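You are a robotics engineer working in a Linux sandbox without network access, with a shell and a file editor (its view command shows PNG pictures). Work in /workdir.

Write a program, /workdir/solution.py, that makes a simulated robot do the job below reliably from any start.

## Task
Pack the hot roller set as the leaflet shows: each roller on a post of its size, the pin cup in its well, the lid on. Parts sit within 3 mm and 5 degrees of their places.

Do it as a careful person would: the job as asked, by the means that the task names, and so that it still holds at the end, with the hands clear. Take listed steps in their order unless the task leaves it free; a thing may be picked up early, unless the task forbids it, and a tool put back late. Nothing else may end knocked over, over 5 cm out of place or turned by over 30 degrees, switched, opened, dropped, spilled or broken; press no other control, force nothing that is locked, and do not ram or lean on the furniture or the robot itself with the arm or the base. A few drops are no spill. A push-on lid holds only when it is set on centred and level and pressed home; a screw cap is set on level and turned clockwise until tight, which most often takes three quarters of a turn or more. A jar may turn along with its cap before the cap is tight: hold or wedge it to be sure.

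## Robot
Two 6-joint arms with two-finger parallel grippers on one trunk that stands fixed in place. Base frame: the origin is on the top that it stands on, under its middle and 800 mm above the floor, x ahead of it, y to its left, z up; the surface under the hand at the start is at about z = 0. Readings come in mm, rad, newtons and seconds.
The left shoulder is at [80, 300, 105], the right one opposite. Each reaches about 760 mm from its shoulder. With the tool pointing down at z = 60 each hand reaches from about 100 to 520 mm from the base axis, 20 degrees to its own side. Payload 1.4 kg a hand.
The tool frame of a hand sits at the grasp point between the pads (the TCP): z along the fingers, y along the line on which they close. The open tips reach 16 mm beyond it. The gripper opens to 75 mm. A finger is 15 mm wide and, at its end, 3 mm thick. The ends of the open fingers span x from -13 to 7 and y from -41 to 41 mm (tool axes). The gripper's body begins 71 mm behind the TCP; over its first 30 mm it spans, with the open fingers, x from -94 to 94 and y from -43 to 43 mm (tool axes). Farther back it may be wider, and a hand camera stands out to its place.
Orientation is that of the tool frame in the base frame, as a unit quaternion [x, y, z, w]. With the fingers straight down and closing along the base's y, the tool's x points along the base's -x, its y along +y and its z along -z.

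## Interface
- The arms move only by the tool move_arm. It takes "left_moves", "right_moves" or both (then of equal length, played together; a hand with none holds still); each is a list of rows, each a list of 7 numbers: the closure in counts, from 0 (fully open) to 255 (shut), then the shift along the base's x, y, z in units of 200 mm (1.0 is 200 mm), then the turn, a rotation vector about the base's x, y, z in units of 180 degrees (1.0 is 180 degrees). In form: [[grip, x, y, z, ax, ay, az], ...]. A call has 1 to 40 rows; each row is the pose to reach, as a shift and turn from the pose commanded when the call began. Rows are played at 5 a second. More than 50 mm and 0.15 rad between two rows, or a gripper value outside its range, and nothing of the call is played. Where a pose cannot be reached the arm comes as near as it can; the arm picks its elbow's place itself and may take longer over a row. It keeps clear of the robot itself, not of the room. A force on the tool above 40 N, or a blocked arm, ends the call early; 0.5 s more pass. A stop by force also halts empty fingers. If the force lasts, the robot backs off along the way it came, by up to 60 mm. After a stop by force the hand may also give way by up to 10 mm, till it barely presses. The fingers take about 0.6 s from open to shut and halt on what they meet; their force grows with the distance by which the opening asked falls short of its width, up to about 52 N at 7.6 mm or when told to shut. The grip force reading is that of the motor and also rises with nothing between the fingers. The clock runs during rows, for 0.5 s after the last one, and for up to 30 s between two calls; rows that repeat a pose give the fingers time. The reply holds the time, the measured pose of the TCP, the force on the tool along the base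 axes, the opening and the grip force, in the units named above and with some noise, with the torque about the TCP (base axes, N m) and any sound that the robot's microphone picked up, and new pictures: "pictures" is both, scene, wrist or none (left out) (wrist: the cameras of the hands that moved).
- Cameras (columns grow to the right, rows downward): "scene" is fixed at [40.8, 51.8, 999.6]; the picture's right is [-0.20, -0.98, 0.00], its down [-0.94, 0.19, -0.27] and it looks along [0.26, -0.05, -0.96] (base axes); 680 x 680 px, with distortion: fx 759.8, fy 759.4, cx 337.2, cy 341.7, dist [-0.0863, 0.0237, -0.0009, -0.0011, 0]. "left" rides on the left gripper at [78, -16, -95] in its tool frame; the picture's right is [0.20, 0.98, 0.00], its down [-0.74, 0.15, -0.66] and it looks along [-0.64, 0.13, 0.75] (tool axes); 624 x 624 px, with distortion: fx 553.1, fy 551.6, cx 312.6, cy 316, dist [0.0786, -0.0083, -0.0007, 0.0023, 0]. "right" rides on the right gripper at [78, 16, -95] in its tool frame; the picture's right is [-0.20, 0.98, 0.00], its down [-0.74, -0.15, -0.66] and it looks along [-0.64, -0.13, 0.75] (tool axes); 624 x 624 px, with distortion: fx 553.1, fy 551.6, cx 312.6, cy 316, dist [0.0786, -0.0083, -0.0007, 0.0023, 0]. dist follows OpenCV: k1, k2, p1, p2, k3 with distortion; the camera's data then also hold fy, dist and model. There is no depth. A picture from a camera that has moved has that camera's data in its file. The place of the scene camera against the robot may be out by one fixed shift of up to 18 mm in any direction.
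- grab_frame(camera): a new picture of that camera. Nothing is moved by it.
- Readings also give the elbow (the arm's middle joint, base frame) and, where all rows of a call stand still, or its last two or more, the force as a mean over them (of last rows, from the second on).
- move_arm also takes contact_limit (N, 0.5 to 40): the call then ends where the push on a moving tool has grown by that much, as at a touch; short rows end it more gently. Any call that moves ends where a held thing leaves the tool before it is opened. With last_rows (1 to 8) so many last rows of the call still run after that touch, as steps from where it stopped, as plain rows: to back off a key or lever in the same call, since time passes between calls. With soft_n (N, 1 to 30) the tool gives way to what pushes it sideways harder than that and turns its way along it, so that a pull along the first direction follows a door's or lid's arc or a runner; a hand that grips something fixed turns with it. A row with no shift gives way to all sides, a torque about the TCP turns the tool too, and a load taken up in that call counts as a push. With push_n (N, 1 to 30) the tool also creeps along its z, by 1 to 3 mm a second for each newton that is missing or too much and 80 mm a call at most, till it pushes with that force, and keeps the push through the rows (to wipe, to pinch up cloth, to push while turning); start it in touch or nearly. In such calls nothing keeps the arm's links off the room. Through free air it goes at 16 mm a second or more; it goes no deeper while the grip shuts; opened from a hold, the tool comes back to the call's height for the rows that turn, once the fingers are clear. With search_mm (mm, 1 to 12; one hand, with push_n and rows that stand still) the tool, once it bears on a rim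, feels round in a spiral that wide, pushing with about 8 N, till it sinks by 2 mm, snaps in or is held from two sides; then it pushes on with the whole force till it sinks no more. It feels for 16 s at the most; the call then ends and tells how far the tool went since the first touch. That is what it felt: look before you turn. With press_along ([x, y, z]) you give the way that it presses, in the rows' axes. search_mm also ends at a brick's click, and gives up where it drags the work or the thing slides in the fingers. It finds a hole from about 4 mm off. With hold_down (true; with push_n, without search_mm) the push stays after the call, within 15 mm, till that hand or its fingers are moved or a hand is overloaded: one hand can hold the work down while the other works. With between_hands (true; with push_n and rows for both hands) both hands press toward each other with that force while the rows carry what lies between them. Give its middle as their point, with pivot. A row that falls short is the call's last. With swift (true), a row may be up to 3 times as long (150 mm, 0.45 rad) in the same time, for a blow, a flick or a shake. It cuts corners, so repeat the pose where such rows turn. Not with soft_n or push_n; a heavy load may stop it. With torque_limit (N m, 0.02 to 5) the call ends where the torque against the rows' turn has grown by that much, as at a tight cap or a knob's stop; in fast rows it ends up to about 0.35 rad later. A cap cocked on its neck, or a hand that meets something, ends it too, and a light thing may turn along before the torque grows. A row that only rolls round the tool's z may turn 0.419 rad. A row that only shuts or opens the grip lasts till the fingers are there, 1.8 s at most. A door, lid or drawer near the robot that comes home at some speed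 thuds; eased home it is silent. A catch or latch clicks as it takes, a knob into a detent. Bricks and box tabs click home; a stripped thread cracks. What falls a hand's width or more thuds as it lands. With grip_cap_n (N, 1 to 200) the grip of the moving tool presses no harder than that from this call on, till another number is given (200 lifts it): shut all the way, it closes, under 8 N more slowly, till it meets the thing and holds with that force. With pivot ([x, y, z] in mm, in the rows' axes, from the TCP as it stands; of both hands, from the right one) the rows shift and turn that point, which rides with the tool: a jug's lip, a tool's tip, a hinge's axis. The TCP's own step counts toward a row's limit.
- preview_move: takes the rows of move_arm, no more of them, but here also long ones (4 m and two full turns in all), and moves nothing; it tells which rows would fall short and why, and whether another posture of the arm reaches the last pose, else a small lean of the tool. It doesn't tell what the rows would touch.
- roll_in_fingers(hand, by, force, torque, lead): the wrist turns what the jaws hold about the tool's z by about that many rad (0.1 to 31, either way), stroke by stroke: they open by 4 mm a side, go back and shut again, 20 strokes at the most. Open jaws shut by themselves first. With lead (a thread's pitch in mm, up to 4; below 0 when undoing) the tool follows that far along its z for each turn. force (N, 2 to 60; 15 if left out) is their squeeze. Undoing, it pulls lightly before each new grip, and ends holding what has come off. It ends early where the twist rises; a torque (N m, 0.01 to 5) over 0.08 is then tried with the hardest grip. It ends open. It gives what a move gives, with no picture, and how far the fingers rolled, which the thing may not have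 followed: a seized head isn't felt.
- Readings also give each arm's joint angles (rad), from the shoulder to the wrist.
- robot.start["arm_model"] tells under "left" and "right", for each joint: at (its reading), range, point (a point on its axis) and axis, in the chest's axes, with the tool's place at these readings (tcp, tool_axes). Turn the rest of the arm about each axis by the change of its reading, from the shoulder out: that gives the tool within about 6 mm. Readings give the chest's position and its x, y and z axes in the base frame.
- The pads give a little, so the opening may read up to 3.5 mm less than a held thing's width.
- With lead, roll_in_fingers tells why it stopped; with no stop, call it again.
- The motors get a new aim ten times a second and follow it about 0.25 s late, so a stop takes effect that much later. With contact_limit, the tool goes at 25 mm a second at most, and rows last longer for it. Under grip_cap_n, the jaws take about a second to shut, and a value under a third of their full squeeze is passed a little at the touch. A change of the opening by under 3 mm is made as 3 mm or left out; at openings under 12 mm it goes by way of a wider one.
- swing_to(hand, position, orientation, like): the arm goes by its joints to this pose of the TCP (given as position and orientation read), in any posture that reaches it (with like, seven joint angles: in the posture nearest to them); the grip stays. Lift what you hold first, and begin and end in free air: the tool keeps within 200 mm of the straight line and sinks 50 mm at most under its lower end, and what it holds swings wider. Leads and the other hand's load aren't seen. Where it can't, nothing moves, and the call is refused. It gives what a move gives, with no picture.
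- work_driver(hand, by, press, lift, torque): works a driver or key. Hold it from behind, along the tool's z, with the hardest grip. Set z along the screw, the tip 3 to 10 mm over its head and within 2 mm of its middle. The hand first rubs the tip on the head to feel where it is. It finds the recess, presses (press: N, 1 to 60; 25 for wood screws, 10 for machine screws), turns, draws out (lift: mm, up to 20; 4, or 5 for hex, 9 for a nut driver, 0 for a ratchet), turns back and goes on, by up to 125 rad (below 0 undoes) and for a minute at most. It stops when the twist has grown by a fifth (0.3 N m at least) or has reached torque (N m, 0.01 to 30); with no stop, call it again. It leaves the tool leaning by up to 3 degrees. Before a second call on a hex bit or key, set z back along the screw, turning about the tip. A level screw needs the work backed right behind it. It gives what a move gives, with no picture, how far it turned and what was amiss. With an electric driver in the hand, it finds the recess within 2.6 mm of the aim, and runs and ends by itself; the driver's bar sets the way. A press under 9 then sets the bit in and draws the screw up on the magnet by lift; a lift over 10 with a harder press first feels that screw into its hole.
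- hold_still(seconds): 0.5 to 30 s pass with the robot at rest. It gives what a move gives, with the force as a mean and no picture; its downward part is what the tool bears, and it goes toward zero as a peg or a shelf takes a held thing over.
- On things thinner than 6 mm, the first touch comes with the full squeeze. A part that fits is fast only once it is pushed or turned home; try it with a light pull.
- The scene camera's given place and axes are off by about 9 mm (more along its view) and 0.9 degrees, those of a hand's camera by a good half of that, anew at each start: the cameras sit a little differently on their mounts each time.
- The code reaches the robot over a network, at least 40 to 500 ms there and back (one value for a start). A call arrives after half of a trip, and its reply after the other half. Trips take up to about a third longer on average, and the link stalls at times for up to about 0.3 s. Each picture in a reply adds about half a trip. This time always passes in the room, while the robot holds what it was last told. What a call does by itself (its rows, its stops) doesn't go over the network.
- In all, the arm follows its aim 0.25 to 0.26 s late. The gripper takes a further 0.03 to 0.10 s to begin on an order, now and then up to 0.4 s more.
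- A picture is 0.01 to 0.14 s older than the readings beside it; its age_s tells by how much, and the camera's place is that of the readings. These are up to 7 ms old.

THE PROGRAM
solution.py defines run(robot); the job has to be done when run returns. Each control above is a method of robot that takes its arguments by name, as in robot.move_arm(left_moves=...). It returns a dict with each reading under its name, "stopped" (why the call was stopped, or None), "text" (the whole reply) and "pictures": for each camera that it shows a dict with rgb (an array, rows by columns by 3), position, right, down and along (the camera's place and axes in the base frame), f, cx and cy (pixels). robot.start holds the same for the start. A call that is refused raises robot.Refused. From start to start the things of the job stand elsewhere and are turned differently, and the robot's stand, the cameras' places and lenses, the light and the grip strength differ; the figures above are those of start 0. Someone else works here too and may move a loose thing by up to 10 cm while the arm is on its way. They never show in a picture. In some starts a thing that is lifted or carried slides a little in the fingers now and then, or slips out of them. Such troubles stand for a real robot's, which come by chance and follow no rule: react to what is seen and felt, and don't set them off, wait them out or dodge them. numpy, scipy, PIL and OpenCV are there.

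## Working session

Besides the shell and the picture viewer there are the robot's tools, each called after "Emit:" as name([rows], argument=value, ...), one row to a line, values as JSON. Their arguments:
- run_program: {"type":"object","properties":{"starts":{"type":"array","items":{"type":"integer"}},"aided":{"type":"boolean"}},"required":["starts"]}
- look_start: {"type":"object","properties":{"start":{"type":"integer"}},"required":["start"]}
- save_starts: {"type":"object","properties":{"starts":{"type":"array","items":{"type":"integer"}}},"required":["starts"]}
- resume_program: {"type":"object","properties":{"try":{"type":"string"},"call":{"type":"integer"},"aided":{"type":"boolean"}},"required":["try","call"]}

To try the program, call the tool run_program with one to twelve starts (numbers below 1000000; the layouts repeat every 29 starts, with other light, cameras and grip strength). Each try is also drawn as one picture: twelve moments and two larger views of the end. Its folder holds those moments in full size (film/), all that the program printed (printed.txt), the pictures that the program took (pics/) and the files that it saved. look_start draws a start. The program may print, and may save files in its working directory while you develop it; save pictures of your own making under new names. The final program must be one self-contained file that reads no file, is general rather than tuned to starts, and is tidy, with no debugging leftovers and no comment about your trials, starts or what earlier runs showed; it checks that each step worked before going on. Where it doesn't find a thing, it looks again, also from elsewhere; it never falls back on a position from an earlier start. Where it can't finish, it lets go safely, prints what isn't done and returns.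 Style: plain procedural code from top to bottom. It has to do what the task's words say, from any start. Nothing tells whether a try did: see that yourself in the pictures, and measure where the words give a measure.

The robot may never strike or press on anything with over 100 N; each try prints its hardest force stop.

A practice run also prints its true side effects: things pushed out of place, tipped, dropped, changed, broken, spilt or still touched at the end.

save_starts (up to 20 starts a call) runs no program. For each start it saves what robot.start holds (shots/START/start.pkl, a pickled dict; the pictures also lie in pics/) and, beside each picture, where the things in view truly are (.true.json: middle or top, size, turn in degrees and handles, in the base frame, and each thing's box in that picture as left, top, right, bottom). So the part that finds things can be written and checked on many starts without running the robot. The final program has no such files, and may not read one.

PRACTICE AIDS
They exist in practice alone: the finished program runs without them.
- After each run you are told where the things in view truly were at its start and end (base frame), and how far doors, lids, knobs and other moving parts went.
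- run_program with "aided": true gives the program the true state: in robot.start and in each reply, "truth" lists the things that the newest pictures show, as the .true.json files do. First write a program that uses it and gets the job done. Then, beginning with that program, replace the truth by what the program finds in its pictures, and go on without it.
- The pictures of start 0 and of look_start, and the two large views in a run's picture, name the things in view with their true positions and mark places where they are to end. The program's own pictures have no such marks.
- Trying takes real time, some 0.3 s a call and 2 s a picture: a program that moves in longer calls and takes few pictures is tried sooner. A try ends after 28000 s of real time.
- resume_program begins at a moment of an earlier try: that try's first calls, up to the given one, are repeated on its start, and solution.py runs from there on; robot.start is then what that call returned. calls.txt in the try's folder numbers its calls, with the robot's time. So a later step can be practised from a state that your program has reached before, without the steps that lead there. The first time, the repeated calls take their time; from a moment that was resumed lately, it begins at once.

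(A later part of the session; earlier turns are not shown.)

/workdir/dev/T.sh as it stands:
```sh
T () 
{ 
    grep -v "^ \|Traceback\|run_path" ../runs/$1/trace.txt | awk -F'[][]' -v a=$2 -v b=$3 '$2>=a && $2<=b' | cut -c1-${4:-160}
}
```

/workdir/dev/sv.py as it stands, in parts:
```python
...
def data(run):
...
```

Emit:
run_program(starts=[100,101,102,103,104,105,106,107,108,109,111,112])

```text
start 100: the program ran to its end; ended at 503 s after 227 calls; force stops 0; side effects: none; picture: runs/035_start100/film.png
truly, at the start (base frame, mm): roller case middle [303.0, 0.0, 52.0], turned -90.0 degrees; large hair roller middle [223.0, 190.0, 36.0], turned -90.0 degrees; large hair roller middle [303.0, 330.0, 36.0], turned -90.0 degrees; large hair roller middle [383.0, 260.0, 36.0], turned -90.0 degrees; medium hair roller middle [223.0, 260.0, 36.0], turned -90.0 degrees; medium hair roller middle [303.0, 190.0, 36.0], turned -90.0 degrees; medium hair roller middle [383.0, 330.0, 36.0], turned -90.0 degrees; small hair roller middle [223.0, 330.0, 36.0], turned -90.0 degrees; small hair roller middle [383.0, 190.0, 36.0], turned -90.0 degrees; small hair roller middle [303.0, 260.0, 36.0], turned -90.0 degrees; pin cup middle [181.0, 70.0, 25.0], turned -180.0 degrees; clear roller lid middle [303.0, -265.0, 58.0], turned -180.0 degrees; grey work mat middle [303.0, 0.0, 3.0], turned -90.0 degrees; roller leaflet middle [567.0, 0.0, 133.0], turned -90.0 degrees
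truly, at the end (base frame, mm): roller case middle [303.0, 0.0, 52.0], turned -90.0 degrees; large hair roller middle [347.0, 85.0, 80.0], turned -69.0 degrees; large hair roller middle [347.0, -25.0, 80.0], turned -150.0 degrees; large hair roller middle [347.0, 30.0, 80.0], turned -119.0 degrees; medium hair roller middle [299.0, 85.0, 80.0], turned -139.0 degrees; medium hair roller middle [299.0, -25.0, 80.0], turned -89.0 degrees; medium hair roller middle [299.0, 30.0, 80.0], turned -120.0 degrees; small hair roller middle [257.0, 85.0, 80.0], turned 120.0 degrees; small hair roller middle [257.0, -25.0, 80.0], turned -159.0 degrees; small hair roller middle [257.0, 30.0, 80.0], turned -99.0 degrees; pin cup middle [303.0, -84.0, 69.0], turned 90.0 degrees; clear roller lid middle [304.0, 0.0, 94.0], turned -90.0 degrees; polish lid middle [230.0, -640.0, 15.0], turned -90.0 degrees; polish tin middle [230.0, -640.0, 8.0], turned -90.0 degrees; polish dauber middle [220.0, -730.0, 37.0], turned -90.0 degrees; shoe brush middle [325.0, -700.0, 20.0], turned -85.0 degrees
The set is packed.
calls 227 pics 59 packed 11 setbacks 0

start 101: the program ran to its end; ended at 514 s after 236 calls; force stops 0; side effects: none; picture: runs/035_start101/film.png
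truly, at the start (base frame, mm): roller case middle [303.0, -150.0, 52.0], turned -90.0 degrees; large hair roller middle [223.0, 40.0, 36.0], turned -90.0 degrees; large hair roller middle [303.0, 180.0, 36.0], turned -90.0 degrees; large hair roller middle [383.0, 110.0, 36.0], turned -90.0 degrees; medium hair roller middle [223.0, 110.0, 36.0], turned -90.0 degrees; medium hair roller middle [303.0, 40.0, 36.0], turned -90.0 degrees; medium hair roller middle [383.0, 180.0, 36.0], turned -90.0 degrees; small hair roller middle [223.0, 180.0, 36.0], turned -90.0 degrees; small hair roller middle [383.0, 40.0, 36.0], turned -90.0 degrees; small hair roller middle [303.0, 110.0, 36.0], turned -90.0 degrees; pin cup middle [95.0, -37.0, 20.0], turned -162.0 degrees; clear roller lid middle [303.0, -415.0, 58.0], turned -180.0 degrees; grey work mat middle [303.0, -150.0, 3.0], turned -90.0 degrees; roller leaflet middle [567.0, -150.0, 133.0], turned -90.0 degrees
truly, at the end (base frame, mm): roller case middle [303.0, -150.0, 52.0], turned -90.0 degrees; large hair roller middle [347.0, -120.0, 80.0], turned -140.0 degrees; large hair roller middle [347.0, -65.0, 80.0], turned -120.0 degrees; large hair roller middle [347.0, -175.0, 80.0], turned -115.0 degrees; medium hair roller middle [299.0, -120.0, 80.0], turned -160.0 degrees; medium hair roller middle [299.0, -175.0, 80.0], turned -137.0 degrees; medium hair roller middle [299.0, -65.0, 80.0], turned -103.0 degrees; small hair roller middle [257.0, -175.0, 80.0], turned -153.0 degrees; small hair roller middle [257.0, -120.0, 80.0], turned -90.0 degrees; small hair roller middle [257.0, -65.0, 80.0], turned -60.0 degrees; pin cup middle [303.0, -233.0, 69.0], turned 90.0 degrees; clear roller lid middle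 [303.0, -150.0, 94.0], turned -90.0 degrees; polish lid middle [230.0, -790.0, 15.0], turned -90.0 degrees; polish tin middle [230.0, -790.0, 8.0], turned -90.0 degrees; polish dauber middle [220.0, -880.0, 37.0], turned -90.0 degrees; shoe brush middle [325.0, -850.0, 20.0], turned -85.0 degrees
The set is packed.
calls 236 pics 59 packed 11 setbacks 0

start 102: the program ran to its end; ended at 670 s after 277 calls; force stops 0; side effects: none; picture: runs/035_start102/film.png
truly, at the start (base frame, mm): roller case middle [303.0, -150.0, 52.0], turned -90.0 degrees; large hair roller middle [223.0, 40.0, 36.0], turned -90.0 degrees; large hair roller middle [303.0, 180.0, 36.0], turned -90.0 degrees; large hair roller middle [383.0, 110.0, 36.0], turned -90.0 degrees; medium hair roller middle [112.0, 67.0, 31.0], turned 166.0 degrees; medium hair roller middle [303.0, 40.0, 36.0], turned -90.0 degrees; medium hair roller middle [383.0, 180.0, 36.0], turned -90.0 degrees; small hair roller middle [223.0, 180.0, 36.0], turned -90.0 degrees; small hair roller middle [383.0, 40.0, 36.0], turned -90.0 degrees; small hair roller middle [303.0, 110.0, 36.0], turned -90.0 degrees; pin cup middle [117.0, -59.0, 23.0], turned 123.0 degrees; clear roller lid middle [303.0, -415.0, 58.0], turned 180.0 degrees; grey work mat middle [303.0, -150.0, 3.0], turned -90.0 degrees; roller leaflet middle [567.0, -150.0, 133.0], turned -90.0 degrees; second bench drawer middle [108.0, -308.0, -127.0], slid to 0.0 (shut 0.0, open 340.0)
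truly, at the end (base frame, mm): roller case middle [303.0, -150.0, 52.0], turned -90.0 degrees; large hair roller middle [347.0, -120.0, 80.0], turned -140.0 degrees; large hair roller middle [347.0, -64.0, 80.0], turned -120.0 degrees; large hair roller middle [347.0, -175.0, 80.0], turned -119.0 degrees; medium hair roller middle [299.0, -120.0, 80.0], turned 106.0 degrees; medium hair roller middle [299.0, -174.0, 80.0], turned -110.0 degrees; medium hair roller middle [299.0, -65.0, 80.0], turned -90.0 degrees; small hair roller middle [257.0, -175.0, 80.0], turned -142.0 degrees; small hair roller middle [257.0, -120.0, 80.0], turned -109.0 degrees; small hair roller middle [257.0, -65.0, 80.0], turned -59.0 degrees; pin cup middle [303.0, -233.0, 69.0], turned 90.0 degrees; clear roller lid middle [304.0, -150.0, 94.0], turned -90.0 degrees; polish lid middle [230.0, -790.0, 15.0], turned -90.0 degrees; polish tin middle [230.0, -790.0, 8.0], turned -90.0 degrees; polish dauber middle [220.0, -880.0, 37.0], turned -90.0 degrees; shoe brush middle [325.0, -850.0, 20.0], turned -85.0 degrees
truly, parts that move: second bench drawer slides from 0 (shut) to 340 (open) mm: 0 at the start, 0 to 0 on the way, 0 at the end; first bench drawer slides from 0 (shut) to 340 (open) mm: 0 at the start, 0 to 0 on the way, 0 at the end
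The set is packed.
calls 277 pics 70 packed 11 setbacks 0

start 103: the program ran to its end; ended at 668 s after 270 calls; force stops 0; side effects: none; picture: runs/035_start103/film.png
truly, at the start (base frame, mm): roller case middle [303.0, -50.0, 52.0], turned -90.0 degrees; large hair roller middle [223.0, 140.0, 36.0], turned -90.0 degrees; large hair roller middle [303.0, 280.0, 36.0], turned -90.0 degrees; large hair roller middle [383.0, 210.0, 36.0], turned -90.0 degrees; medium hair roller middle [72.0, 50.0, 31.0], turned 132.0 degrees; medium hair roller middle [303.0, 140.0, 36.0], turned -90.0 degrees; medium hair roller middle [383.0, 280.0, 36.0], turned -90.0 degrees; small hair roller middle [223.0, 280.0, 36.0], turned -90.0 degrees; small hair roller middle [383.0, 140.0, 36.0], turned -90.0 degrees; small hair roller middle [303.0, 210.0, 36.0], turned -90.0 degrees; pin cup middle [181.0, 20.0, 25.0], turned -180.0 degrees; clear roller lid middle [303.0, -315.0, 58.0], turned -180.0 degrees; grey work mat middle [303.0, -50.0, 3.0], turned -90.0 degrees; roller leaflet middle [567.0, -50.0, 133.0], turned -90.0 degrees
truly, at the end (base frame, mm): roller case middle [303.0, -50.0, 52.0], turned -90.0 degrees; large hair roller middle [347.0, -75.0, 80.0], turned -101.0 degrees; large hair roller middle [347.0, -20.0, 80.0], turned -139.0 degrees; large hair roller middle [347.0, 35.0, 80.0], turned -109.0 degrees; medium hair roller middle [299.0, -75.0, 80.0], turned 65.0 degrees; medium hair roller middle [299.0, 35.0, 80.0], turned -79.0 degrees; medium hair roller middle [299.0, -20.0, 80.0], turned -109.0 degrees; small hair roller middle [257.0, 35.0, 80.0], turned -130.0 degrees; small hair roller middle [257.0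, -75.0, 80.0], turned -150.0 degrees; small hair roller middle [257.0, -20.0, 80.0], turned -161.0 degrees; pin cup middle [303.0, -132.0, 69.0], turned -90.0 degrees; clear roller lid middle [303.0, -50.0, 94.0], turned -90.0 degrees; polish lid middle [230.0, -690.0, 15.0], turned -90.0 degrees; polish tin middle [230.0, -690.0, 8.0], turned -90.0 degrees; polish dauber middle [220.0, -780.0, 37.0], turned -90.0 degrees; shoe brush middle [325.0, -750.0, 20.0], turned -85.0 degrees
The set is packed.
calls 270 pics 60 packed 11 setbacks 0

start 104: the program ran to its end; ended at 629 s after 261 calls; force stops 0; side effects: none; picture: runs/035_start104/film.png
truly, at the start (base frame, mm): roller case middle [303.0, -150.0, 52.0], turned -90.0 degrees; large hair roller middle [223.0, 40.0, 36.0], turned -90.0 degrees; large hair roller middle [303.0, 180.0, 36.0], turned -90.0 degrees; large hair roller middle [383.0, 110.0, 36.0], turned -90.0 degrees; medium hair roller middle [223.0, 110.0, 36.0], turned -90.0 degrees; medium hair roller middle [303.0, 40.0, 36.0], turned -90.0 degrees; medium hair roller middle [383.0, 180.0, 36.0], turned -90.0 degrees; small hair roller middle [223.0, 180.0, 36.0], turned -90.0 degrees; small hair roller middle [383.0, 40.0, 36.0], turned -90.0 degrees; small hair roller middle [303.0, 110.0, 36.0], turned -90.0 degrees; pin cup middle [90.0, -35.0, 20.0], turned 26.0 degrees; clear roller lid middle [303.0, -415.0, 58.0], turned -180.0 degrees; grey work mat middle [303.0, -150.0, 3.0], turned -90.0 degrees; roller leaflet middle [567.0, -150.0, 133.0], turned -90.0 degrees; second bench drawer middle [108.0, -308.0, -127.0], slid to 0.0 (shut 0.0, open 340.0); first bench drawer middle [108.0, 197.0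, -127.0], slid to 0.0 (shut 0.0, open 340.0)
truly, at the end (base frame, mm): roller case middle [303.0, -150.0, 52.0], turned -90.0 degrees; large hair roller middle [347.0, -120.0, 80.0], turned -130.0 degrees; large hair roller middle [347.0, -65.0, 80.0], turned -151.0 degrees; large hair roller middle [347.0, -175.0, 80.0], turned -118.0 degrees; medium hair roller middle [299.0, -175.0, 80.0], turned -162.0 degrees; medium hair roller middle [300.0, -120.0, 80.0], turned -120.0 degrees; medium hair roller middle [298.0, -65.0, 80.0], turned -150.0 degrees; small hair roller middle [257.0, -175.0, 80.0], turned -140.0 degrees; small hair roller middle [257.0, -120.0, 80.0], turned -100.0 degrees; small hair roller middle [257.0, -65.0, 80.0], turned -150.0 degrees; pin cup middle [303.0, -233.0, 69.0], turned -90.0 degrees; clear roller lid middle [304.0, -150.0, 94.0], turned -90.0 degrees; green t-shirt middle [-48.0, 588.0, 48.0], its own corners (two of the hem, then the upper outer ends) [[-44.0, 472.0, 19.0], [-68.0, 603.0, 7.0], [77.0, 496.0, 8.0], [-110.0, 515.0, 7.0]], the middle of its top edge [-19.0, 717.0, 10.0], 13% lying open; polish lid middle [230.0, -790.0, 15.0], turned -90.0 degrees; polish tin middle [230.0, -790.0, 8.0], turned -90.0 degrees; polish dauber middle [220.0, -880.0, 37.0], turned -90.0 degrees
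truly, parts that move: second bench drawer slides from 0 (shut) to 340 (open) mm: 0 at the start, 0 to 0 on the way, 0 at the end; first bench drawer slides from 0 (shut) to 340 (open) mm: 0 at the start, 0 to 0 on the way, 0 at the end
Setback: the large roller 3 is not where it was
The set is packed.
calls 261 pics 65 packed 11 setbacks 1

start 105: the program ran to its end; ended at 579 s after 241 calls; force stops 0; side effects: none; picture: runs/035_start105/film.png
truly, at the start (base frame, mm): roller case middle [305.0, -161.0, 52.0], turned -90.0 degrees; large hair roller middle [225.0, 29.0, 36.0], turned -90.0 degrees; large hair roller middle [305.0, 169.0, 36.0], turned -90.0 degrees; large hair roller middle [385.0, 99.0, 36.0], turned -90.0 degrees; medium hair roller middle [76.0, 52.0, 31.0], turned 142.0 degrees; medium hair roller middle [305.0, 29.0, 36.0], turned -90.0 degrees; medium hair roller middle [385.0, 169.0, 36.0], turned -90.0 degrees; small hair roller middle [225.0, 169.0, 36.0], turned -90.0 degrees; small hair roller middle [385.0, 29.0, 36.0], turned -90.0 degrees; small hair roller middle [305.0, 99.0, 36.0], turned -90.0 degrees; pin cup middle [112.0, -23.0, 20.0], turned 37.0 degrees; clear roller lid middle [305.0, -426.0, 58.0], turned 180.0 degrees; grey work mat middle [305.0, -161.0, 3.0], turned -90.0 degrees; roller leaflet middle [567.0, -150.0, 133.0], turned -90.0 degrees
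truly, at the end (base frame, mm): roller case middle [305.0, -161.0, 52.0], turned -90.0 degrees; large hair roller middle [349.0, -131.0, 80.0], turned -139.0 degrees; large hair roller middle [349.0, -76.0, 80.0], turned -109.0 degrees; large hair roller middle [349.0, -187.0, 80.0], turned -119.0 degrees; medium hair roller middle [301.0, -132.0, 80.0], turned 94.0 degrees; medium hair roller middle [301.0, -186.0, 80.0], turned -137.0 degrees; medium hair roller middle [301.0, -76.0, 80.0], turned -150.0 degrees; small hair roller middle [259.0, -186.0, 80.0], turned -140.0 degrees; small hair roller middle [259.0, -131.0, 80.0], turned -109.0 degrees; small hair roller middle [259.0, -76.0, 80.0], turned -129.0 degrees; pin cup middle [305.0, -245.0, 69.0], turned -90.0 degrees; clear roller lid middle [306.0, -161.0, 94.0], turned -90.0 degrees; green t-shirt middle [-48.0, 588.0, 48.0], its own corners (two of the hem, then the upper outer ends) [[-44.0, 472.0, 19.0], [-68.0, 603.0, 7.0], [77.0, 496.0, 8.0], [-110.0, 515.0, 7.0]], the middle of its top edge [-19.0, 717.0, 10.0], 13% lying open; polish lid middle [230.0, -790.0, 15.0], turned -90.0 degrees; polish tin middle [230.0, -790.0, 8.0], turned -90.0 degrees; blue shorts middle [271.0, 675.0, -71.0], its own corners (two of the hem, then the upper outer ends) [[262.0, 623.0, -103.0], [379.0, 628.0, -103.0], [393.0, 736.0, -101.0], [244.0, 763.0, -101.0]], the middle of its top edge [349.0, 691.0, -103.0], 18% lying open
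The set is packed.
calls 241 pics 61 packed 11 setbacks 0

start 106: the program ran to its end; ended at 639 s after 259 calls; force stops 0; side effects: none; picture: runs/035_start106/film.png
truly, at the start (base frame, mm): roller case middle [303.0, 50.0, 52.0], turned -90.0 degrees; large hair roller middle [223.0, 240.0, 36.0], turned -90.0 degrees; large hair roller middle [303.0, 380.0, 36.0], turned -90.0 degrees; large hair roller middle [383.0, 310.0, 36.0], turned -90.0 degrees; medium hair roller middle [45.0, 155.0, 31.0], turned -122.0 degrees; medium hair roller middle [303.0, 240.0, 36.0], turned -90.0 degrees; medium hair roller middle [383.0, 380.0, 36.0], turned -90.0 degrees; small hair roller middle [223.0, 380.0, 36.0], turned -90.0 degrees; small hair roller middle [383.0, 240.0, 36.0], turned -90.0 degrees; small hair roller middle [303.0, 310.0, 36.0], turned -90.0 degrees; pin cup middle [119.0, 118.0, 23.0], turned 80.0 degrees; clear roller lid middle [303.0, -215.0, 58.0], turned 180.0 degrees; grey work mat middle [303.0, 50.0, 3.0], turned -90.0 degrees; roller leaflet middle [567.0, 50.0, 133.0], turned -90.0 degrees
truly, at the end (base frame, mm): roller case middle [303.0, 50.0, 52.0], turned -90.0 degrees; large hair roller middle [347.0, 135.0, 80.0], turned -140.0 degrees; large hair roller middle [346.0, 80.0, 80.0], turned -148.0 degrees; large hair roller middle [347.0, 25.0, 80.0], turned -122.0 degrees; medium hair roller middle [299.0, 135.0, 80.0], turned 28.0 degrees; medium hair roller middle [299.0, 25.0, 80.0], turned -100.0 degrees; medium hair roller middle [299.0, 80.0, 80.0], turned -121.0 degrees; small hair roller middle [257.0, 135.0, 80.0], turned -90.0 degrees; small hair roller middle [257.0, 25.0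, 80.0], turned -98.0 degrees; small hair roller middle [257.0, 80.0, 80.0], turned -110.0 degrees; pin cup middle [303.0, -33.0, 69.0], turned -90.0 degrees; clear roller lid middle [304.0, 50.0, 94.0], turned -90.0 degrees; polish lid middle [230.0, -590.0, 15.0], turned -90.0 degrees; polish dauber middle [220.0, -680.0, 37.0], turned -90.0 degrees; shoe brush middle [325.0, -650.0, 20.0], turned -85.0 degrees; green t-shirt middle [-48.0, 788.0, 48.0], its own corners (two of the hem, then the upper outer ends) [[-44.0, 672.0, 19.0], [-68.0, 803.0, 7.0], [77.0, 696.0, 8.0], [-110.0, 715.0, 7.0]], the middle of its top edge [-19.0, 917.0, 10.0], 13% lying open
The set is packed.
calls 259 pics 64 packed 11 setbacks 0

start 107: the program ran to its end; ended at 508 s after 239 calls; force stops 0; side effects: none; picture: runs/035_start107/film.png
truly, at the start (base frame, mm): roller case middle [303.0, -150.0, 52.0], turned -90.0 degrees; large hair roller middle [223.0, 40.0, 36.0], turned -90.0 degrees; large hair roller middle [303.0, 180.0, 36.0], turned -90.0 degrees; large hair roller middle [383.0, 110.0, 36.0], turned -90.0 degrees; medium hair roller middle [223.0, 110.0, 36.0], turned -90.0 degrees; medium hair roller middle [303.0, 40.0, 36.0], turned -90.0 degrees; medium hair roller middle [383.0, 180.0, 36.0], turned -90.0 degrees; small hair roller middle [223.0, 180.0, 36.0], turned -90.0 degrees; small hair roller middle [383.0, 40.0, 36.0], turned -90.0 degrees; small hair roller middle [303.0, 110.0, 36.0], turned -90.0 degrees; pin cup middle [181.0, -80.0, 25.0], turned -180.0 degrees; clear roller lid middle [303.0, -415.0, 58.0], turned -180.0 degrees; grey work mat middle [303.0, -150.0, 3.0], turned -90.0 degrees; roller leaflet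 middle [567.0, -150.0, 133.0], turned -90.0 degrees
truly, at the end (base frame, mm): roller case middle [303.0, -150.0, 52.0], turned -90.0 degrees; large hair roller middle [347.0, -120.0, 80.0], turned -100.0 degrees; large hair roller middle [347.0, -65.0, 80.0], turned -110.0 degrees; large hair roller middle [347.0, -175.0, 80.0], turned -120.0 degrees; medium hair roller middle [299.0, -120.0, 80.0], turned -161.0 degrees; medium hair roller middle [299.0, -175.0, 80.0], turned -138.0 degrees; medium hair roller middle [299.0, -65.0, 80.0], turned -90.0 degrees; small hair roller middle [257.0, -175.0, 80.0], turned -160.0 degrees; small hair roller middle [257.0, -120.0, 80.0], turned -109.0 degrees; small hair roller middle [257.0, -65.0, 80.0], turned -130.0 degrees; pin cup middle [304.0, -233.0, 69.0], turned 90.0 degrees; clear roller lid middle [304.0, -149.0, 94.0], turned -90.0 degrees; polish lid middle [230.0, -790.0, 15.0], turned -90.0 degrees; polish tin middle [230.0, -790.0, 8.0], turned -90.0 degrees; polish dauber middle [220.0, -880.0, 37.0], turned -90.0 degrees; shoe brush middle [325.0, -850.0, 20.0], turned -85.0 degrees
The set is packed.
calls 239 pics 59 packed 11 setbacks 0

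start 108: the program ran to its end; ended at 609 s after 245 calls; force stops 0; side effects: none; picture: runs/035_start108/film.png
truly, at the start (base frame, mm): roller case middle [303.0, -150.0, 52.0], turned -90.0 degrees; large hair roller middle [223.0, 40.0, 36.0], turned -90.0 degrees; large hair roller middle [303.0, 180.0, 36.0], turned -90.0 degrees; large hair roller middle [383.0, 110.0, 36.0], turned -90.0 degrees; medium hair roller middle [84.0, 16.0, 31.0], turned 15.0 degrees; medium hair roller middle [303.0, 40.0, 36.0], turned -90.0 degrees; medium hair roller middle [383.0, 180.0, 36.0], turned -90.0 degrees; small hair roller middle [223.0, 180.0, 36.0], turned -90.0 degrees; small hair roller middle [383.0, 40.0, 36.0], turned -90.0 degrees; small hair roller middle [303.0, 110.0, 36.0], turned -90.0 degrees; pin cup middle [181.0, -80.0, 25.0], turned -180.0 degrees; clear roller lid middle [303.0, -415.0, 58.0], turned -180.0 degrees; grey work mat middle [303.0, -150.0, 3.0], turned -90.0 degrees; roller leaflet middle [572.0, -147.0, 133.0], turned -90.0 degrees; blue shorts middle [271.0, 675.0, -71.0], its own corners (two of the hem, then the upper outer ends) [[262.0, 623.0, -103.0], [379.0, 628.0, -103.0], [393.0, 736.0, -101.0], [244.0, 763.0, -101.0]], the middle of its top edge [349.0, 691.0, -103.0], 18% lying open
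truly, at the end (base frame, mm): roller case middle [303.0, -150.0, 52.0], turned -90.0 degrees; large hair roller middle [347.0, -175.0, 80.0], turned -139.0 degrees; large hair roller middle [347.0, -120.0, 80.0], turned -119.0 degrees; large hair roller middle [347.0, -65.0, 80.0], turned -109.0 degrees; medium hair roller middle [299.0, -175.0, 80.0], turned -54.0 degrees; medium hair roller middle [299.0, -120.0, 80.0], turned -119.0 degrees; medium hair roller middle [299.0, -65.0, 80.0], turned -149.0 degrees; small hair roller middle [257.0, -175.0, 80.0], turned -142.0 degrees; small hair roller middle [257.0, -120.0, 80.0], turned -99.0 degrees; small hair roller middle [257.0, -65.0, 80.0], turned -59.0 degrees; pin cup middle [302.0, -233.0, 69.0], turned 90.0 degrees; clear roller lid middle [304.0, -150.0, 94.0], turned -90.0 degrees; polish lid middle [230.0, -790.0, 15.0], turned -90.0 degrees; polish tin middle [230.0, -790.0, 8.0], turned -90.0 degrees; blue shorts middle [271.0, 675.0, -71.0], its own corners (two of the hem, then the upper outer ends) [[262.0, 623.0, -103.0], [379.0, 628.0, -103.0], [393.0, 736.0, -101.0], [244.0, 763.0, -101.0]], the middle of its top edge [349.0, 691.0, -103.0], 18% lying open; polish dauber middle [220.0, -880.0, 37.0], turned -90.0 degrees
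The set is packed.
calls 245 pics 62 packed 11 setbacks 0

start 109: the program ran to its end; ended at 617 s after 275 calls; force stops 0; side effects: none; picture: runs/035_start109/film.png
truly, at the start (base frame, mm): roller case middle [303.0, -100.0, 52.0], turned -90.0 degrees; large hair roller middle [223.0, 90.0, 36.0], turned -90.0 degrees; large hair roller middle [303.0, 230.0, 36.0], turned -90.0 degrees; large hair roller middle [383.0, 160.0, 36.0], turned -90.0 degrees; medium hair roller middle [84.0, 27.0, 31.0], turned 126.0 degrees; medium hair roller middle [303.0, 90.0, 36.0], turned -90.0 degrees; medium hair roller middle [383.0, 230.0, 36.0], turned -90.0 degrees; small hair roller middle [223.0, 230.0, 36.0], turned -90.0 degrees; small hair roller middle [383.0, 90.0, 36.0], turned -90.0 degrees; small hair roller middle [303.0, 160.0, 36.0], turned -90.0 degrees; pin cup middle [181.0, -30.0, 25.0], turned -180.0 degrees; clear roller lid middle [303.0, -365.0, 58.0], turned -180.0 degrees; grey work mat middle [303.0, -100.0, 3.0], turned -90.0 degrees; roller leaflet middle [567.0, -100.0, 133.0], turned -90.0 degrees
truly, at the end (base frame, mm): roller case middle [303.0, -100.0, 52.0], turned -90.0 degrees; large hair roller middle [347.0, -125.0, 80.0], turned -151.0 degrees; large hair roller middle [347.0, -15.0, 80.0], turned -111.0 degrees; large hair roller middle [347.0, -70.0, 80.0], turned -131.0 degrees; medium hair roller middle [299.0, -70.0, 80.0], turned 175.0 degrees; medium hair roller middle [299.0, -125.0, 80.0], turned -140.0 degrees; medium hair roller middle [299.0, -15.0, 80.0], turned -100.0 degrees; small hair roller middle [257.0, -15.0, 80.0], turned -171.0 degrees; small hair roller middle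 [257.0, -125.0, 80.0], turned -87.0 degrees; small hair roller middle [257.0, -70.0, 80.0], turned -150.0 degrees; pin cup middle [304.0, -184.0, 69.0], turned 90.0 degrees; clear roller lid middle [304.0, -99.0, 94.0], turned -90.0 degrees; polish lid middle [230.0, -740.0, 15.0], turned -90.0 degrees; polish tin middle [230.0, -740.0, 8.0], turned -90.0 degrees; polish dauber middle [220.0, -830.0, 37.0], turned -90.0 degrees; shoe brush middle [325.0, -800.0, 20.0], turned -85.0 degrees
The set is packed.
calls 275 pics 61 packed 11 setbacks 0

start 111: the program ran to its end; ended at 563 s after 254 calls; force stops 0; side effects: none; picture: runs/035_start111/film.png
truly, at the start (base frame, mm): roller case middle [303.0, 50.0, 52.0], turned -90.0 degrees; large hair roller middle [223.0, 240.0, 36.0], turned -90.0 degrees; large hair roller middle [303.0, 380.0, 36.0], turned -90.0 degrees; large hair roller middle [383.0, 310.0, 36.0], turned -90.0 degrees; medium hair roller middle [-5.0, 161.0, 31.0], turned -59.0 degrees; medium hair roller middle [303.0, 240.0, 36.0], turned -90.0 degrees; medium hair roller middle [383.0, 380.0, 36.0], turned -90.0 degrees; small hair roller middle [223.0, 380.0, 36.0], turned -90.0 degrees; small hair roller middle [383.0, 240.0, 36.0], turned -90.0 degrees; small hair roller middle [303.0, 310.0, 36.0], turned -90.0 degrees; pin cup middle [181.0, 120.0, 25.0], turned -180.0 degrees; clear roller lid middle [303.0, -215.0, 58.0], turned -180.0 degrees; grey work mat middle [303.0, 50.0, 3.0], turned -90.0 degrees; roller leaflet middle [567.0, 50.0, 133.0], turned -90.0 degrees
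truly, at the end (base frame, mm): roller case middle [303.0, 50.0, 52.0], turned -90.0 degrees; large hair roller middle [347.0, 135.0, 80.0], turned -60.0 degrees; large hair roller middle [347.0, 25.0, 80.0], turned -150.0 degrees; large hair roller middle [347.0, 80.0, 80.0], turned -130.0 degrees; medium hair roller middle [299.0, 25.0, 80.0], turned -169.0 degrees; medium hair roller middle [299.0, 80.0, 80.0], turned -99.0 degrees; medium hair roller middle [299.0, 135.0, 80.0], turned -120.0 degrees; small hair roller middle [257.0, 135.0, 80.0], turned -160.0 degrees; small hair roller middle [257.0, 25.0, 80.0], turned -169.0 degrees; small hair roller middle [257.0, 80.0, 80.0], turned -179.0 degrees; pin cup middle [303.0, -34.0, 69.0], turned 90.0 degrees; clear roller lid middle [303.0, 51.0, 94.0], turned -90.0 degrees; polish lid middle [230.0, -590.0, 15.0], turned -90.0 degrees; polish tin middle [230.0, -590.0, 8.0], turned -90.0 degrees; polish dauber middle [220.0, -680.0, 37.0], turned -90.0 degrees; shoe brush middle [325.0, -650.0, 20.0], turned -85.0 degrees
The set is packed.
calls 254 pics 60 packed 11 setbacks 0

start 112: the program ran to its end; ended at 607 s after 247 calls; force stops 0; side effects: none; picture: runs/035_start112/film.png
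truly, at the start (base frame, mm): roller case middle [303.0, -150.0, 52.0], turned -90.0 degrees; large hair roller middle [223.0, 40.0, 36.0], turned -90.0 degrees; large hair roller middle [303.0, 180.0, 36.0], turned -90.0 degrees; large hair roller middle [383.0, 110.0, 36.0], turned -90.0 degrees; medium hair roller middle [223.0, 110.0, 36.0], turned -90.0 degrees; medium hair roller middle [303.0, 40.0, 36.0], turned -90.0 degrees; medium hair roller middle [383.0, 180.0, 36.0], turned -90.0 degrees; small hair roller middle [223.0, 180.0, 36.0], turned -90.0 degrees; small hair roller middle [383.0, 40.0, 36.0], turned -90.0 degrees; small hair roller middle [303.0, 110.0, 36.0], turned -90.0 degrees; pin cup middle [90.0, -65.0, 20.0], turned -38.0 degrees; clear roller lid middle [303.0, -415.0, 58.0], turned -180.0 degrees; grey work mat middle [303.0, -150.0, 3.0], turned -90.0 degrees; roller leaflet middle [580.0, -150.0, 133.0], turned -90.0 degrees
truly, at the end (base frame, mm): roller case middle [303.0, -150.0, 52.0], turned -90.0 degrees; large hair roller middle [347.0, -175.0, 80.0], turned -140.0 degrees; large hair roller middle [347.0, -120.0, 80.0], turned -120.0 degrees; large hair roller middle [347.0, -65.0, 80.0], turned -109.0 degrees; medium hair roller middle [299.0, -175.0, 80.0], turned -161.0 degrees; medium hair roller middle [299.0, -120.0, 80.0], turned -110.0 degrees; medium hair roller middle [299.0, -65.0, 80.0], turned -90.0 degrees; small hair roller middle [257.0, -175.0, 80.0], turned -140.0 degrees; small hair roller middle [257.0, -120.0, 80.0], turned -100.0 degrees; small hair roller middle [257.0, -65.0, 80.0], turned -59.0 degrees; pin cup middle [303.0, -233.0, 69.0], turned -90.0 degrees; clear roller lid middle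 [304.0, -150.0, 94.0], turned -90.0 degrees; polish lid middle [230.0, -790.0, 15.0], turned -90.0 degrees; polish tin middle [230.0, -790.0, 8.0], turned -90.0 degrees; polish dauber middle [220.0, -880.0, 37.0], turned -90.0 degrees; shoe brush middle [325.0, -850.0, 20.0], turned -85.0 degrees
The set is packed.
calls 247 pics 62 packed 11 setbacks 0
```

View /workdir/runs/035_start104/film.png

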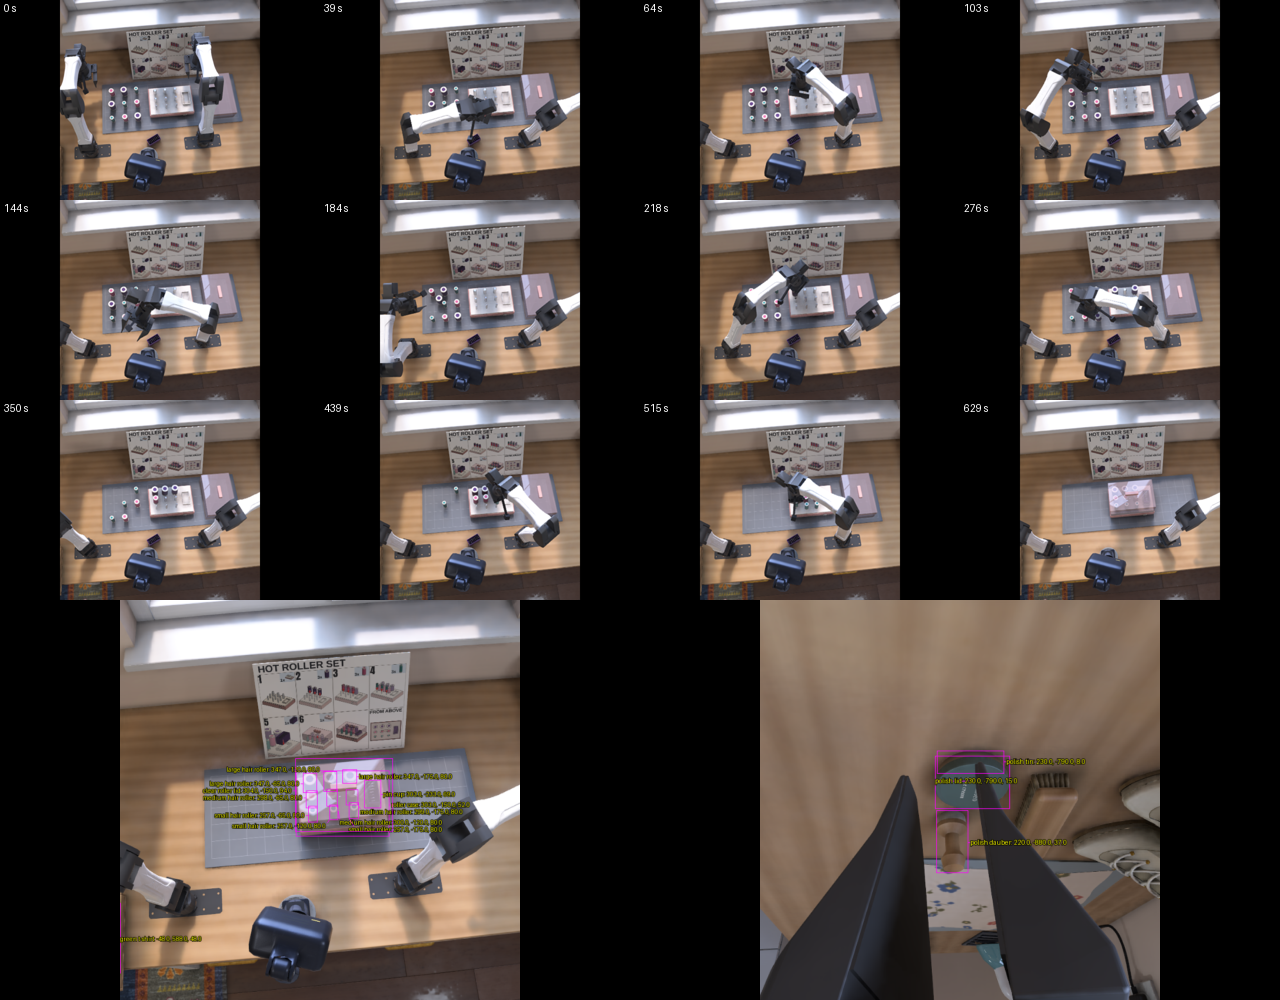

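```bash
cd /workdir/dev; for s in 100 101 102 103 104 105 106 107 108 109 111 112; do f=../runs/035_start$s/trace.txt; echo $s bad $(grep -c "BAD [a-z]" $f) dips $(grep -c DIP $f) setdown $(grep -c "== set_down" $f) takes $(grep -c "== take" $f) stock $(grep -c " stock " $f) $(tail -1 $f | cut -c1-25); done; grep -h "BAD [a-z]" ../runs/035_start10[2369]/trace.txt | cut -c1-150; grep -n "== take.*None, None" ../runs/035*/trace.txt ../runs/029*/trace.txt
```

```text
100 bad 3 dips 11 setdown 0 takes 11 stock 7 [227] packed 11 cpu 58 {'
101 bad 4 dips 11 setdown 0 takes 11 stock 7 [236] packed 11 cpu 56 {'
102 bad 5 dips 12 setdown 0 takes 11 stock 17 [277] packed 11 cpu 73 {'
103 bad 2 dips 11 setdown 0 takes 11 stock 8 [270] packed 11 cpu 61 {'
104 bad 3 dips 11 setdown 0 takes 11 stock 12 [261] packed 11 cpu 67 {'
105 bad 2 dips 11 setdown 0 takes 11 stock 9 [241] packed 11 cpu 60 {'
106 bad 4 dips 11 setdown 0 takes 13 stock 10 [259] packed 11 cpu 58 {'
107 bad 3 dips 11 setdown 0 takes 11 stock 7 [239] packed 11 cpu 55 {'
108 bad 3 dips 11 setdown 0 takes 11 stock 10 [245] packed 11 cpu 63 {'
109 bad 1 dips 11 setdown 0 takes 11 stock 9 [275] packed 11 cpu 59 {'
111 bad 5 dips 11 setdown 0 takes 11 stock 8 [254] packed 11 cpu 56 {'
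112 bad 4 dips 11 setdown 0 takes 11 stock 10 [247] packed 11 cpu 59 {'
[257] look right ok l3 m3 s1 l1 m2 s2 BAD mt:202/.34/.34/-1.0
[259] look right ok l1 m2 s1 s2 l2 m3 m1 l3 ce BAD mt:193/.26/.24/-1.0
[261] look right ok l1 l2 s1 s2 m1 s3 m2 ce BAD mt:153/.22/.20/-1.0
[266] look right ok l1 l2 s1 s2 m1 s3 m2 BAD mt:150/.30/.26/-1.0
[275] look right ok l1 s1 s2 l3 m3 m2 l2 ce BAD mt:234/.44/.36/-1.0
[251] look right ok l3 s2 s3 m2 l1 l2 m3 m1 ce BAD mt:197/.47/.42/-1.0
[253] look right ok l1 l3 s2 s3 m3 s1 m2 l2 ce BAD mt:141/.43/.34/-1.0
[227] look right ok ce s1 BAD m1:134/.46/.38/1.0
[238] look right ok l3 m2 s3 l1 m3 s2 BAD mt:213/.44/.40/-1.0
[240] look right ok l3 s2 s3 m3 l2 m2 l1 m1 BAD mt:176/.31/.28/-1.0
[242] look right ok l3 s2 s3 m1 l2 s1 m3 l1 m2 BAD mt:143/.32/.27/-1.0
[260] look right ok l2 s2 s3 m3 l3 l1 m2 ce m1 BAD mt:182/.48/.41/-1.0
../runs/035_start106/trace.txt:123:[94] == take medium roller 2 None [None, None]
../runs/035_start106/trace.txt:130:[97] == take medium roller 2 None [None, None]
../runs/029_start115/trace.txt:267:[201] == take cup None [None, None]
../runs/029_start119/trace.txt:135:[110] == take medium roller 2 None [None, None]
../runs/029_start97/trace.txt:258:[189] == take cup None [None, None]
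```

```bash
cd /workdir/dev && . ./T.sh; T 035_start102 0 60 150 | grep -v "travel\|glide\|settle" | head -50; echo; grep -n "DIP" ../runs/035_start102/trace.txt | cut -c1-120; echo; T 035_start106 88 102 170
```

```text
[3] stock left camera missing ce l1 l2 l3 m1 m2 m3 s1 s2 s3 cp ld False packed 0
[5] find left camera ce[307,-152,5]
[5] follow mat False mt:237/.40/.34/-1.0 None [ 307.2 -151.8    5.    -0.     0.     3.2]
[5] find left camera cp[119,-70,5]
[5] stock left camera missing l1 l2 l3 m1 m2 m3 s1 s2 s3 ld False packed 0
[7] look left ok ce BAD 
[9] look left ok ce BAD 
[11] look left ok ce BAD 
[15] look right ok ce BAD 
[17] look right ok ce BAD 
[19] look right ok ce BAD 
[21] find right camera l1[222,39,5] l2[381,110,5] m1[302,40,5] m2[111,63,1] s1[302,110,5] s2[382,40,5]
[21] stock right camera missing l3 m3 s3 ld True packed 0
[23] follow medium roller 2 False m2:126/.48/.47/.9 None [111.1  63.1   1.4   9.5   6.8   0. ]
[23] find right camera l3[301,180,5] m2[111,66,0] s3[222,180,5]
[23] stock right camera missing m3 ld True packed 0
[25] stock right camera missing m3 ld True packed 0
[30] stock left camera missing m3 ld True packed 0
[35] stock right camera missing m3 ld True packed 0
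[40] stock left camera missing m3 ld True packed 0
[45] follow small roller 3 False s3:148/.39/.35/.3 None [221.8 179.7   5.    0.    0.1  -0. ]
[45] stock right camera missing m3 s3 ld True packed 0
[49] stock left camera missing m3 s3 ld True packed 0
[51] find left camera m3[381,180,5]
[51] stock left camera missing s3 ld True packed 0
[53] stock left camera missing s3 ld True packed 0
[55] stock left camera missing s3 ld True packed 0
[60] stock right camera missing s3 ld True packed 0

84:[83]   DIP [ 0.2  0.7 39.1 -0.   0.2 -0.3] F[ 2.9 -3.5  1.7] w34.7 t300.7
109:[103]   DIP [-0.1 -0.8 40.7  0.2 -0.1 -0.2] F[ 2.3  0.5 -0.1] w34.7 t343.9
132:[120]   DIP [-0.3  0.  40.5 -0.1  0.  -0. ] F[1.9 1.1 1.6] w35.1 t373.0
158:[138]   DIP [ 0.2 -0.3 40.7 -0.1  0.1  0.1] F[ 2.9 -3.5  0.7] w27.9 t409.9
183:[157]   DIP [-0.2 -0.2 41.3  0.   0.   0. ] F[1.8 1.2 1.4] w27.9 t452.4
206:[173]   DIP [-0.3 -0.6 41.1  0.   0.1  0.1] F[2.  1.1 1.1] w28.1 t482.1
231:[189]   DIP [-0.7 -0.7 41.6  0.4  0.1  0.2] F[1.5 0.8 1.6] w20.9 t511.7
255:[205]   DIP [-0.1 -0.1 39.6  0.1 -0.  -0. ] F[1.9 2.7 1.2] w20.7 t539.0
278:[223]   DIP [-0.8 -0.5 41.  -0.3  0.1  0. ] F[2.3 1.6 1.5] w21.1 t568.5
304:[241]   DIP [ 0.7  0.3  2.2  0.2 -0.1 -0.2] F[ 2.   0.1 -1. ] w33.6 t599.0
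333:[264]   DIP [ 0.6 -1.7  6.  -1.  -0.3  0.2] F[3.8 0.9 6.2] w17.6 t644.1
338:[269]   DIP [ 0.5  0.1 -0.3 -0.  -0.1  0.1] F[2.6 1.9 0.4] w17.6 t650.8

[88]   glide PRESS [346.9  26.9  95.1] err [-0.7  0.3  2.5  0.1 -0.3 -0.1] F[ 3.2 -3.   1.2] w34.6 t271.2
[89] grip (43.0,) F[ 0.5 -1.3 -0.4] w42.6 t272.6
[91] look left ok ce l3 mt ld BAD 
[91] follow large roller 2 True l2:131/.75/.71/.8 case [ 43.3 -24.9  44.5   0.   -0.3 -39.9]
[91] == seat large roller 2 True [None, None]
[91] plan medium roller 1 [304.8 242.4   4.9] left cost 0.7 gap 9 pitch 10 None
[91] plan medium roller 2 [ 46.4 159.4   0. ] left cost 2.7 gap 9 pitch 10 None
[91] plan medium roller 3 [385.7 381.7   4.8] left cost 0.7 gap 9 pitch 10 None
[92] travel left [ 46.6 159.4  90. ] err [ 0.9 -3.   3.5  0.8 -0.5 -0. ] F[ 1.  -0.3  1.6] w46.6 t280.6
[93] look left ok ce cp mt BAD 
[93] follow medium roller 2 True m2:144/.78/.76/.8 None [ 45.2 158.9   0.2  -0.1   0.1   0. ]
[94] == take medium roller 2 None [None, None]
[94] plan medium roller 1 [303.  242.5   4.9] left cost 0.7 gap 9 pitch 10 None
[94] plan medium roller 2 [ 45.2 158.9   0.2] left cost 2.8 gap 9 pitch 10 None
[94] plan medium roller 3 [383.9 381.8   4.8] left cost 0.7 gap 9 pitch 10 None
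[95] travel left [ 45.3 159.1  90.2] err [-0.2 -1.1 -0.7 -0.1 -0.1  0.1] F[ 0.1  2.4 -0.9] w46.6 t285.0
[96] look left ok cp mt BAD 
[96] follow medium roller 2 True m2:137/.74/.69/.9 None [ 45.4 158.8   0.3  -0.2   0.1   0. ]
[97] == take medium roller 2 None [None, None]
[97] plan medium roller 1 [303.5 242.2   4.9] left cost 0.7 gap 9 pitch 10 None
[97] plan medium roller 2 [ 45.4 158.8   0.3] left cost 3.1 gap 9 pitch 10 None
[97] plan medium roller 3 [384.4 381.6   4.8] left cost 0.7 gap 9 pitch 10 None
[99] travel left [ 45.5 158.9  90.3] err [ 1.  -0.1  1.4 -0.4 -0.   0. ] F[0.7 0.1 0. ] w46.6 t297.0
[100] look left ok cp BAD 
[100] follow medium roller 2 True m2:144/.76/.73/1.0 None [ 45.6 158.4   0.4  -0.2   0.2   0. ]
[101]   settle err [ 0.6  0.4  6.  -0.2 -0.3  0. ] sag [ 0.   0.1  0.  -0.1 -0.  -0. ] F[0.7 0.1 0. ] w46.6 t297.0
[102]   glide  [ 45.8 158.5  50.4] err [-0.2 -0.2 -0.8  0.4  0.3 -0.1] F[ 0.  -0.3  0. ] w46.6 t300.9
[102]   settle err [-0.2 -0.2 -0.8  0.5 -0.1  0. ] sag [ 0.  -0.1  0.1 -0.1 -0.  -0.1] F[ 0.  -0.3  0. ] w46.6 t300.9
```

```bash
cd /workdir/dev && python3 - <<'E'
from sv import *
start,LOG,pics,snap=data('035_start106')
for i in (93,96,100): print(i,LOG[i][0],LOG[i][2]['text'][:400])
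start,LOG,pics,snap=data('029_start97')
for i in (188,): print(i,LOG[i][0],LOG[i][2]['text'][:400])
start,LOG,pics,snap=data('029_start119')
for i in (109,): print(i,LOG[i][0],LOG[i][2]['text'][:400])
E
. ./T.sh; T 035_start102 254 277 170; python3 sv.py 035_start102:23 45 53 55 259 261
```

```text
93 preview_move left hand would fall short: row 5 (row 5: the arm would meet the robot's body; short by 8.0 mm and 0.0 rad; no clear posture reaches the last pose from here)
96 preview_move left hand would fall short: row 4, 5 (row 4: the arm would meet the robot's body; short by 4.0 mm and 0.0 rad; no clear posture reaches the last pose from here)
100 preview_move every row is in reach
188 preview_move right hand would fall short: row 3, 4, 5 (row 3: the arm would meet the robot's body; short by 4.0 mm and 0.0 rad; no clear posture reaches the last pose from here; it does with the tool turned by [0.524, 0.035, 0.017] rad about the base axes)
109 preview_move left hand would fall short: row 4, 5 (row 4: the arm would meet the robot's body; short by 3.0 mm and 0.0 rad; no clear posture reaches the last pose from here; it does with the tool turned by [-0.209, 0.157, 0.017] rad about the base axes)
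[254] grip (0, 45) F[ 1.1 -0.2  0.5] w17.8 t624.1
[255]   glide  [ 306.1 -411.3  130.2] err [-3.5  0.5 -4.3 -0.3  0.9  0.4] F[-2.9  2.3 -4.4] w17.8 t626.0
[255] == take lid None [None, 'lid']
[256] travel right [ 279.7 -158.1  254. ] err [-3.4 -4.9 -3.7 -1.   0.8  0.8] F[ 0.7  0.6 -1.6] w17.8 t632.3
[257] look right ok l3 m3 s1 l1 m2 s2 BAD mt:202/.34/.34/-1.0
[257] follow lid True ld:80/.74/.69/.8 right [ 35.   -0.4  93.8 -19.8  -0.1   0.4]
[258] travel right [ 302.8 -145.5  186.4] err [ 0.  -0.3 -3.6 -0.3  0.5  0.2] F[-1.3  0.8 -2.7] w17.8 t636.0
[259] look right ok l1 m2 s1 s2 l2 m3 m1 l3 ce BAD mt:193/.26/.24/-1.0
[259] follow lid True ld:80/.77/.75/.9 right [ 34.8  -0.6  94.2 -19.7  -0.    0.3]
[260]   glide  [ 303.  -145.8  154.4] err [ 0.3  0.  -0.1 -0.1  0.5  0.1] F[ 0.6  0.6 -1.7] w17.8 t638.5
[261] look right ok l1 l2 s1 s2 m1 s3 m2 ce BAD mt:153/.22/.20/-1.0
[261] follow lid True ld:80/.73/.70/.8 right [ 34.7  -0.6  94.3 -19.7  -0.    0.3]
[263]   settle err [-0.1 -0.2  0.9 -0.2  0.4  0.2] sag [ 0.1 -0.3 -0.4 -0.3 -0.3  0. ] F[-0.3 -0.9 -1.8] w17.6 t641.7
[264]   DIP [ 0.6 -1.7  6.  -1.  -0.3  0.2] F[3.8 0.9 6.2] w17.6 t644.1
[265]   glide  [ 302.7 -146.   154.5] err [ 0.6  0.6 -3.8 -0.   0.2 -0.2] F[-1.7 -1.6 -4. ] w17.6 t645.2
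[266] look right ok l1 l2 s1 s2 m1 s3 m2 BAD mt:150/.30/.26/-1.0
[266] follow lid True ld:84/.78/.76/.9 right [ 37.4   0.4 100.3 -19.9  -0.6   0.1]
[268]   settle err [-0.7  0.3  0.3  0.1 -0.1  0.1] sag [ 0.1 -0.3 -0.8 -0.  -0.3 -0. ] F[-1.   0.3 -2.4] w17.6 t648.6
[269]   DIP [ 0.5  0.1 -0.3 -0.  -0.1  0.1] F[2.6 1.9 0.4] w17.6 t650.8
[270]   glide PRESS [ 302.8 -145.7  146.4] err [-0.2  0.4  1.7  0.  -0.1 -0.1] F[1.9 1.5 0.7] w17.6 t652.0
[272]   glide  [ 302.8 -145.7  147.4] err [-0.1  1.   0.2 -0.  -0.4  0.1] F[-1.6 -0.8 -3.9] w17.6 t656.1
[273] grip (24.9,) F[-0.8 -0.9 -1.4] w24.6 t657.3
[275] look right ok l1 s1 s2 l3 m3 m2 l2 ce BAD mt:234/.44/.36/-1.0
[275] follow lid True ld:123/.74/.69/.7 case [ 0.4  1.2 35.  -0.1 -0.  89.8]
[275] == seat lid True [None, None]
[277] travel right [ 166.  -591.4  180. ] err [ 1.6 -2.1  3.4 -0.3 -0.6 -0.1] F[-0.2 -2.9  1.9] w24.6 t669.5
[277] packed 11 cpu 73 {'case': [303.3, -147.0, 5.2, -0.0, 0.1, 0.2], 'cup': [303.0, -231.0, 49.0, -0.7, 0.4, 0.4], 'lid': [303.4, -147.0, 41.3, 0.1, 0.1, 90.2]}
```

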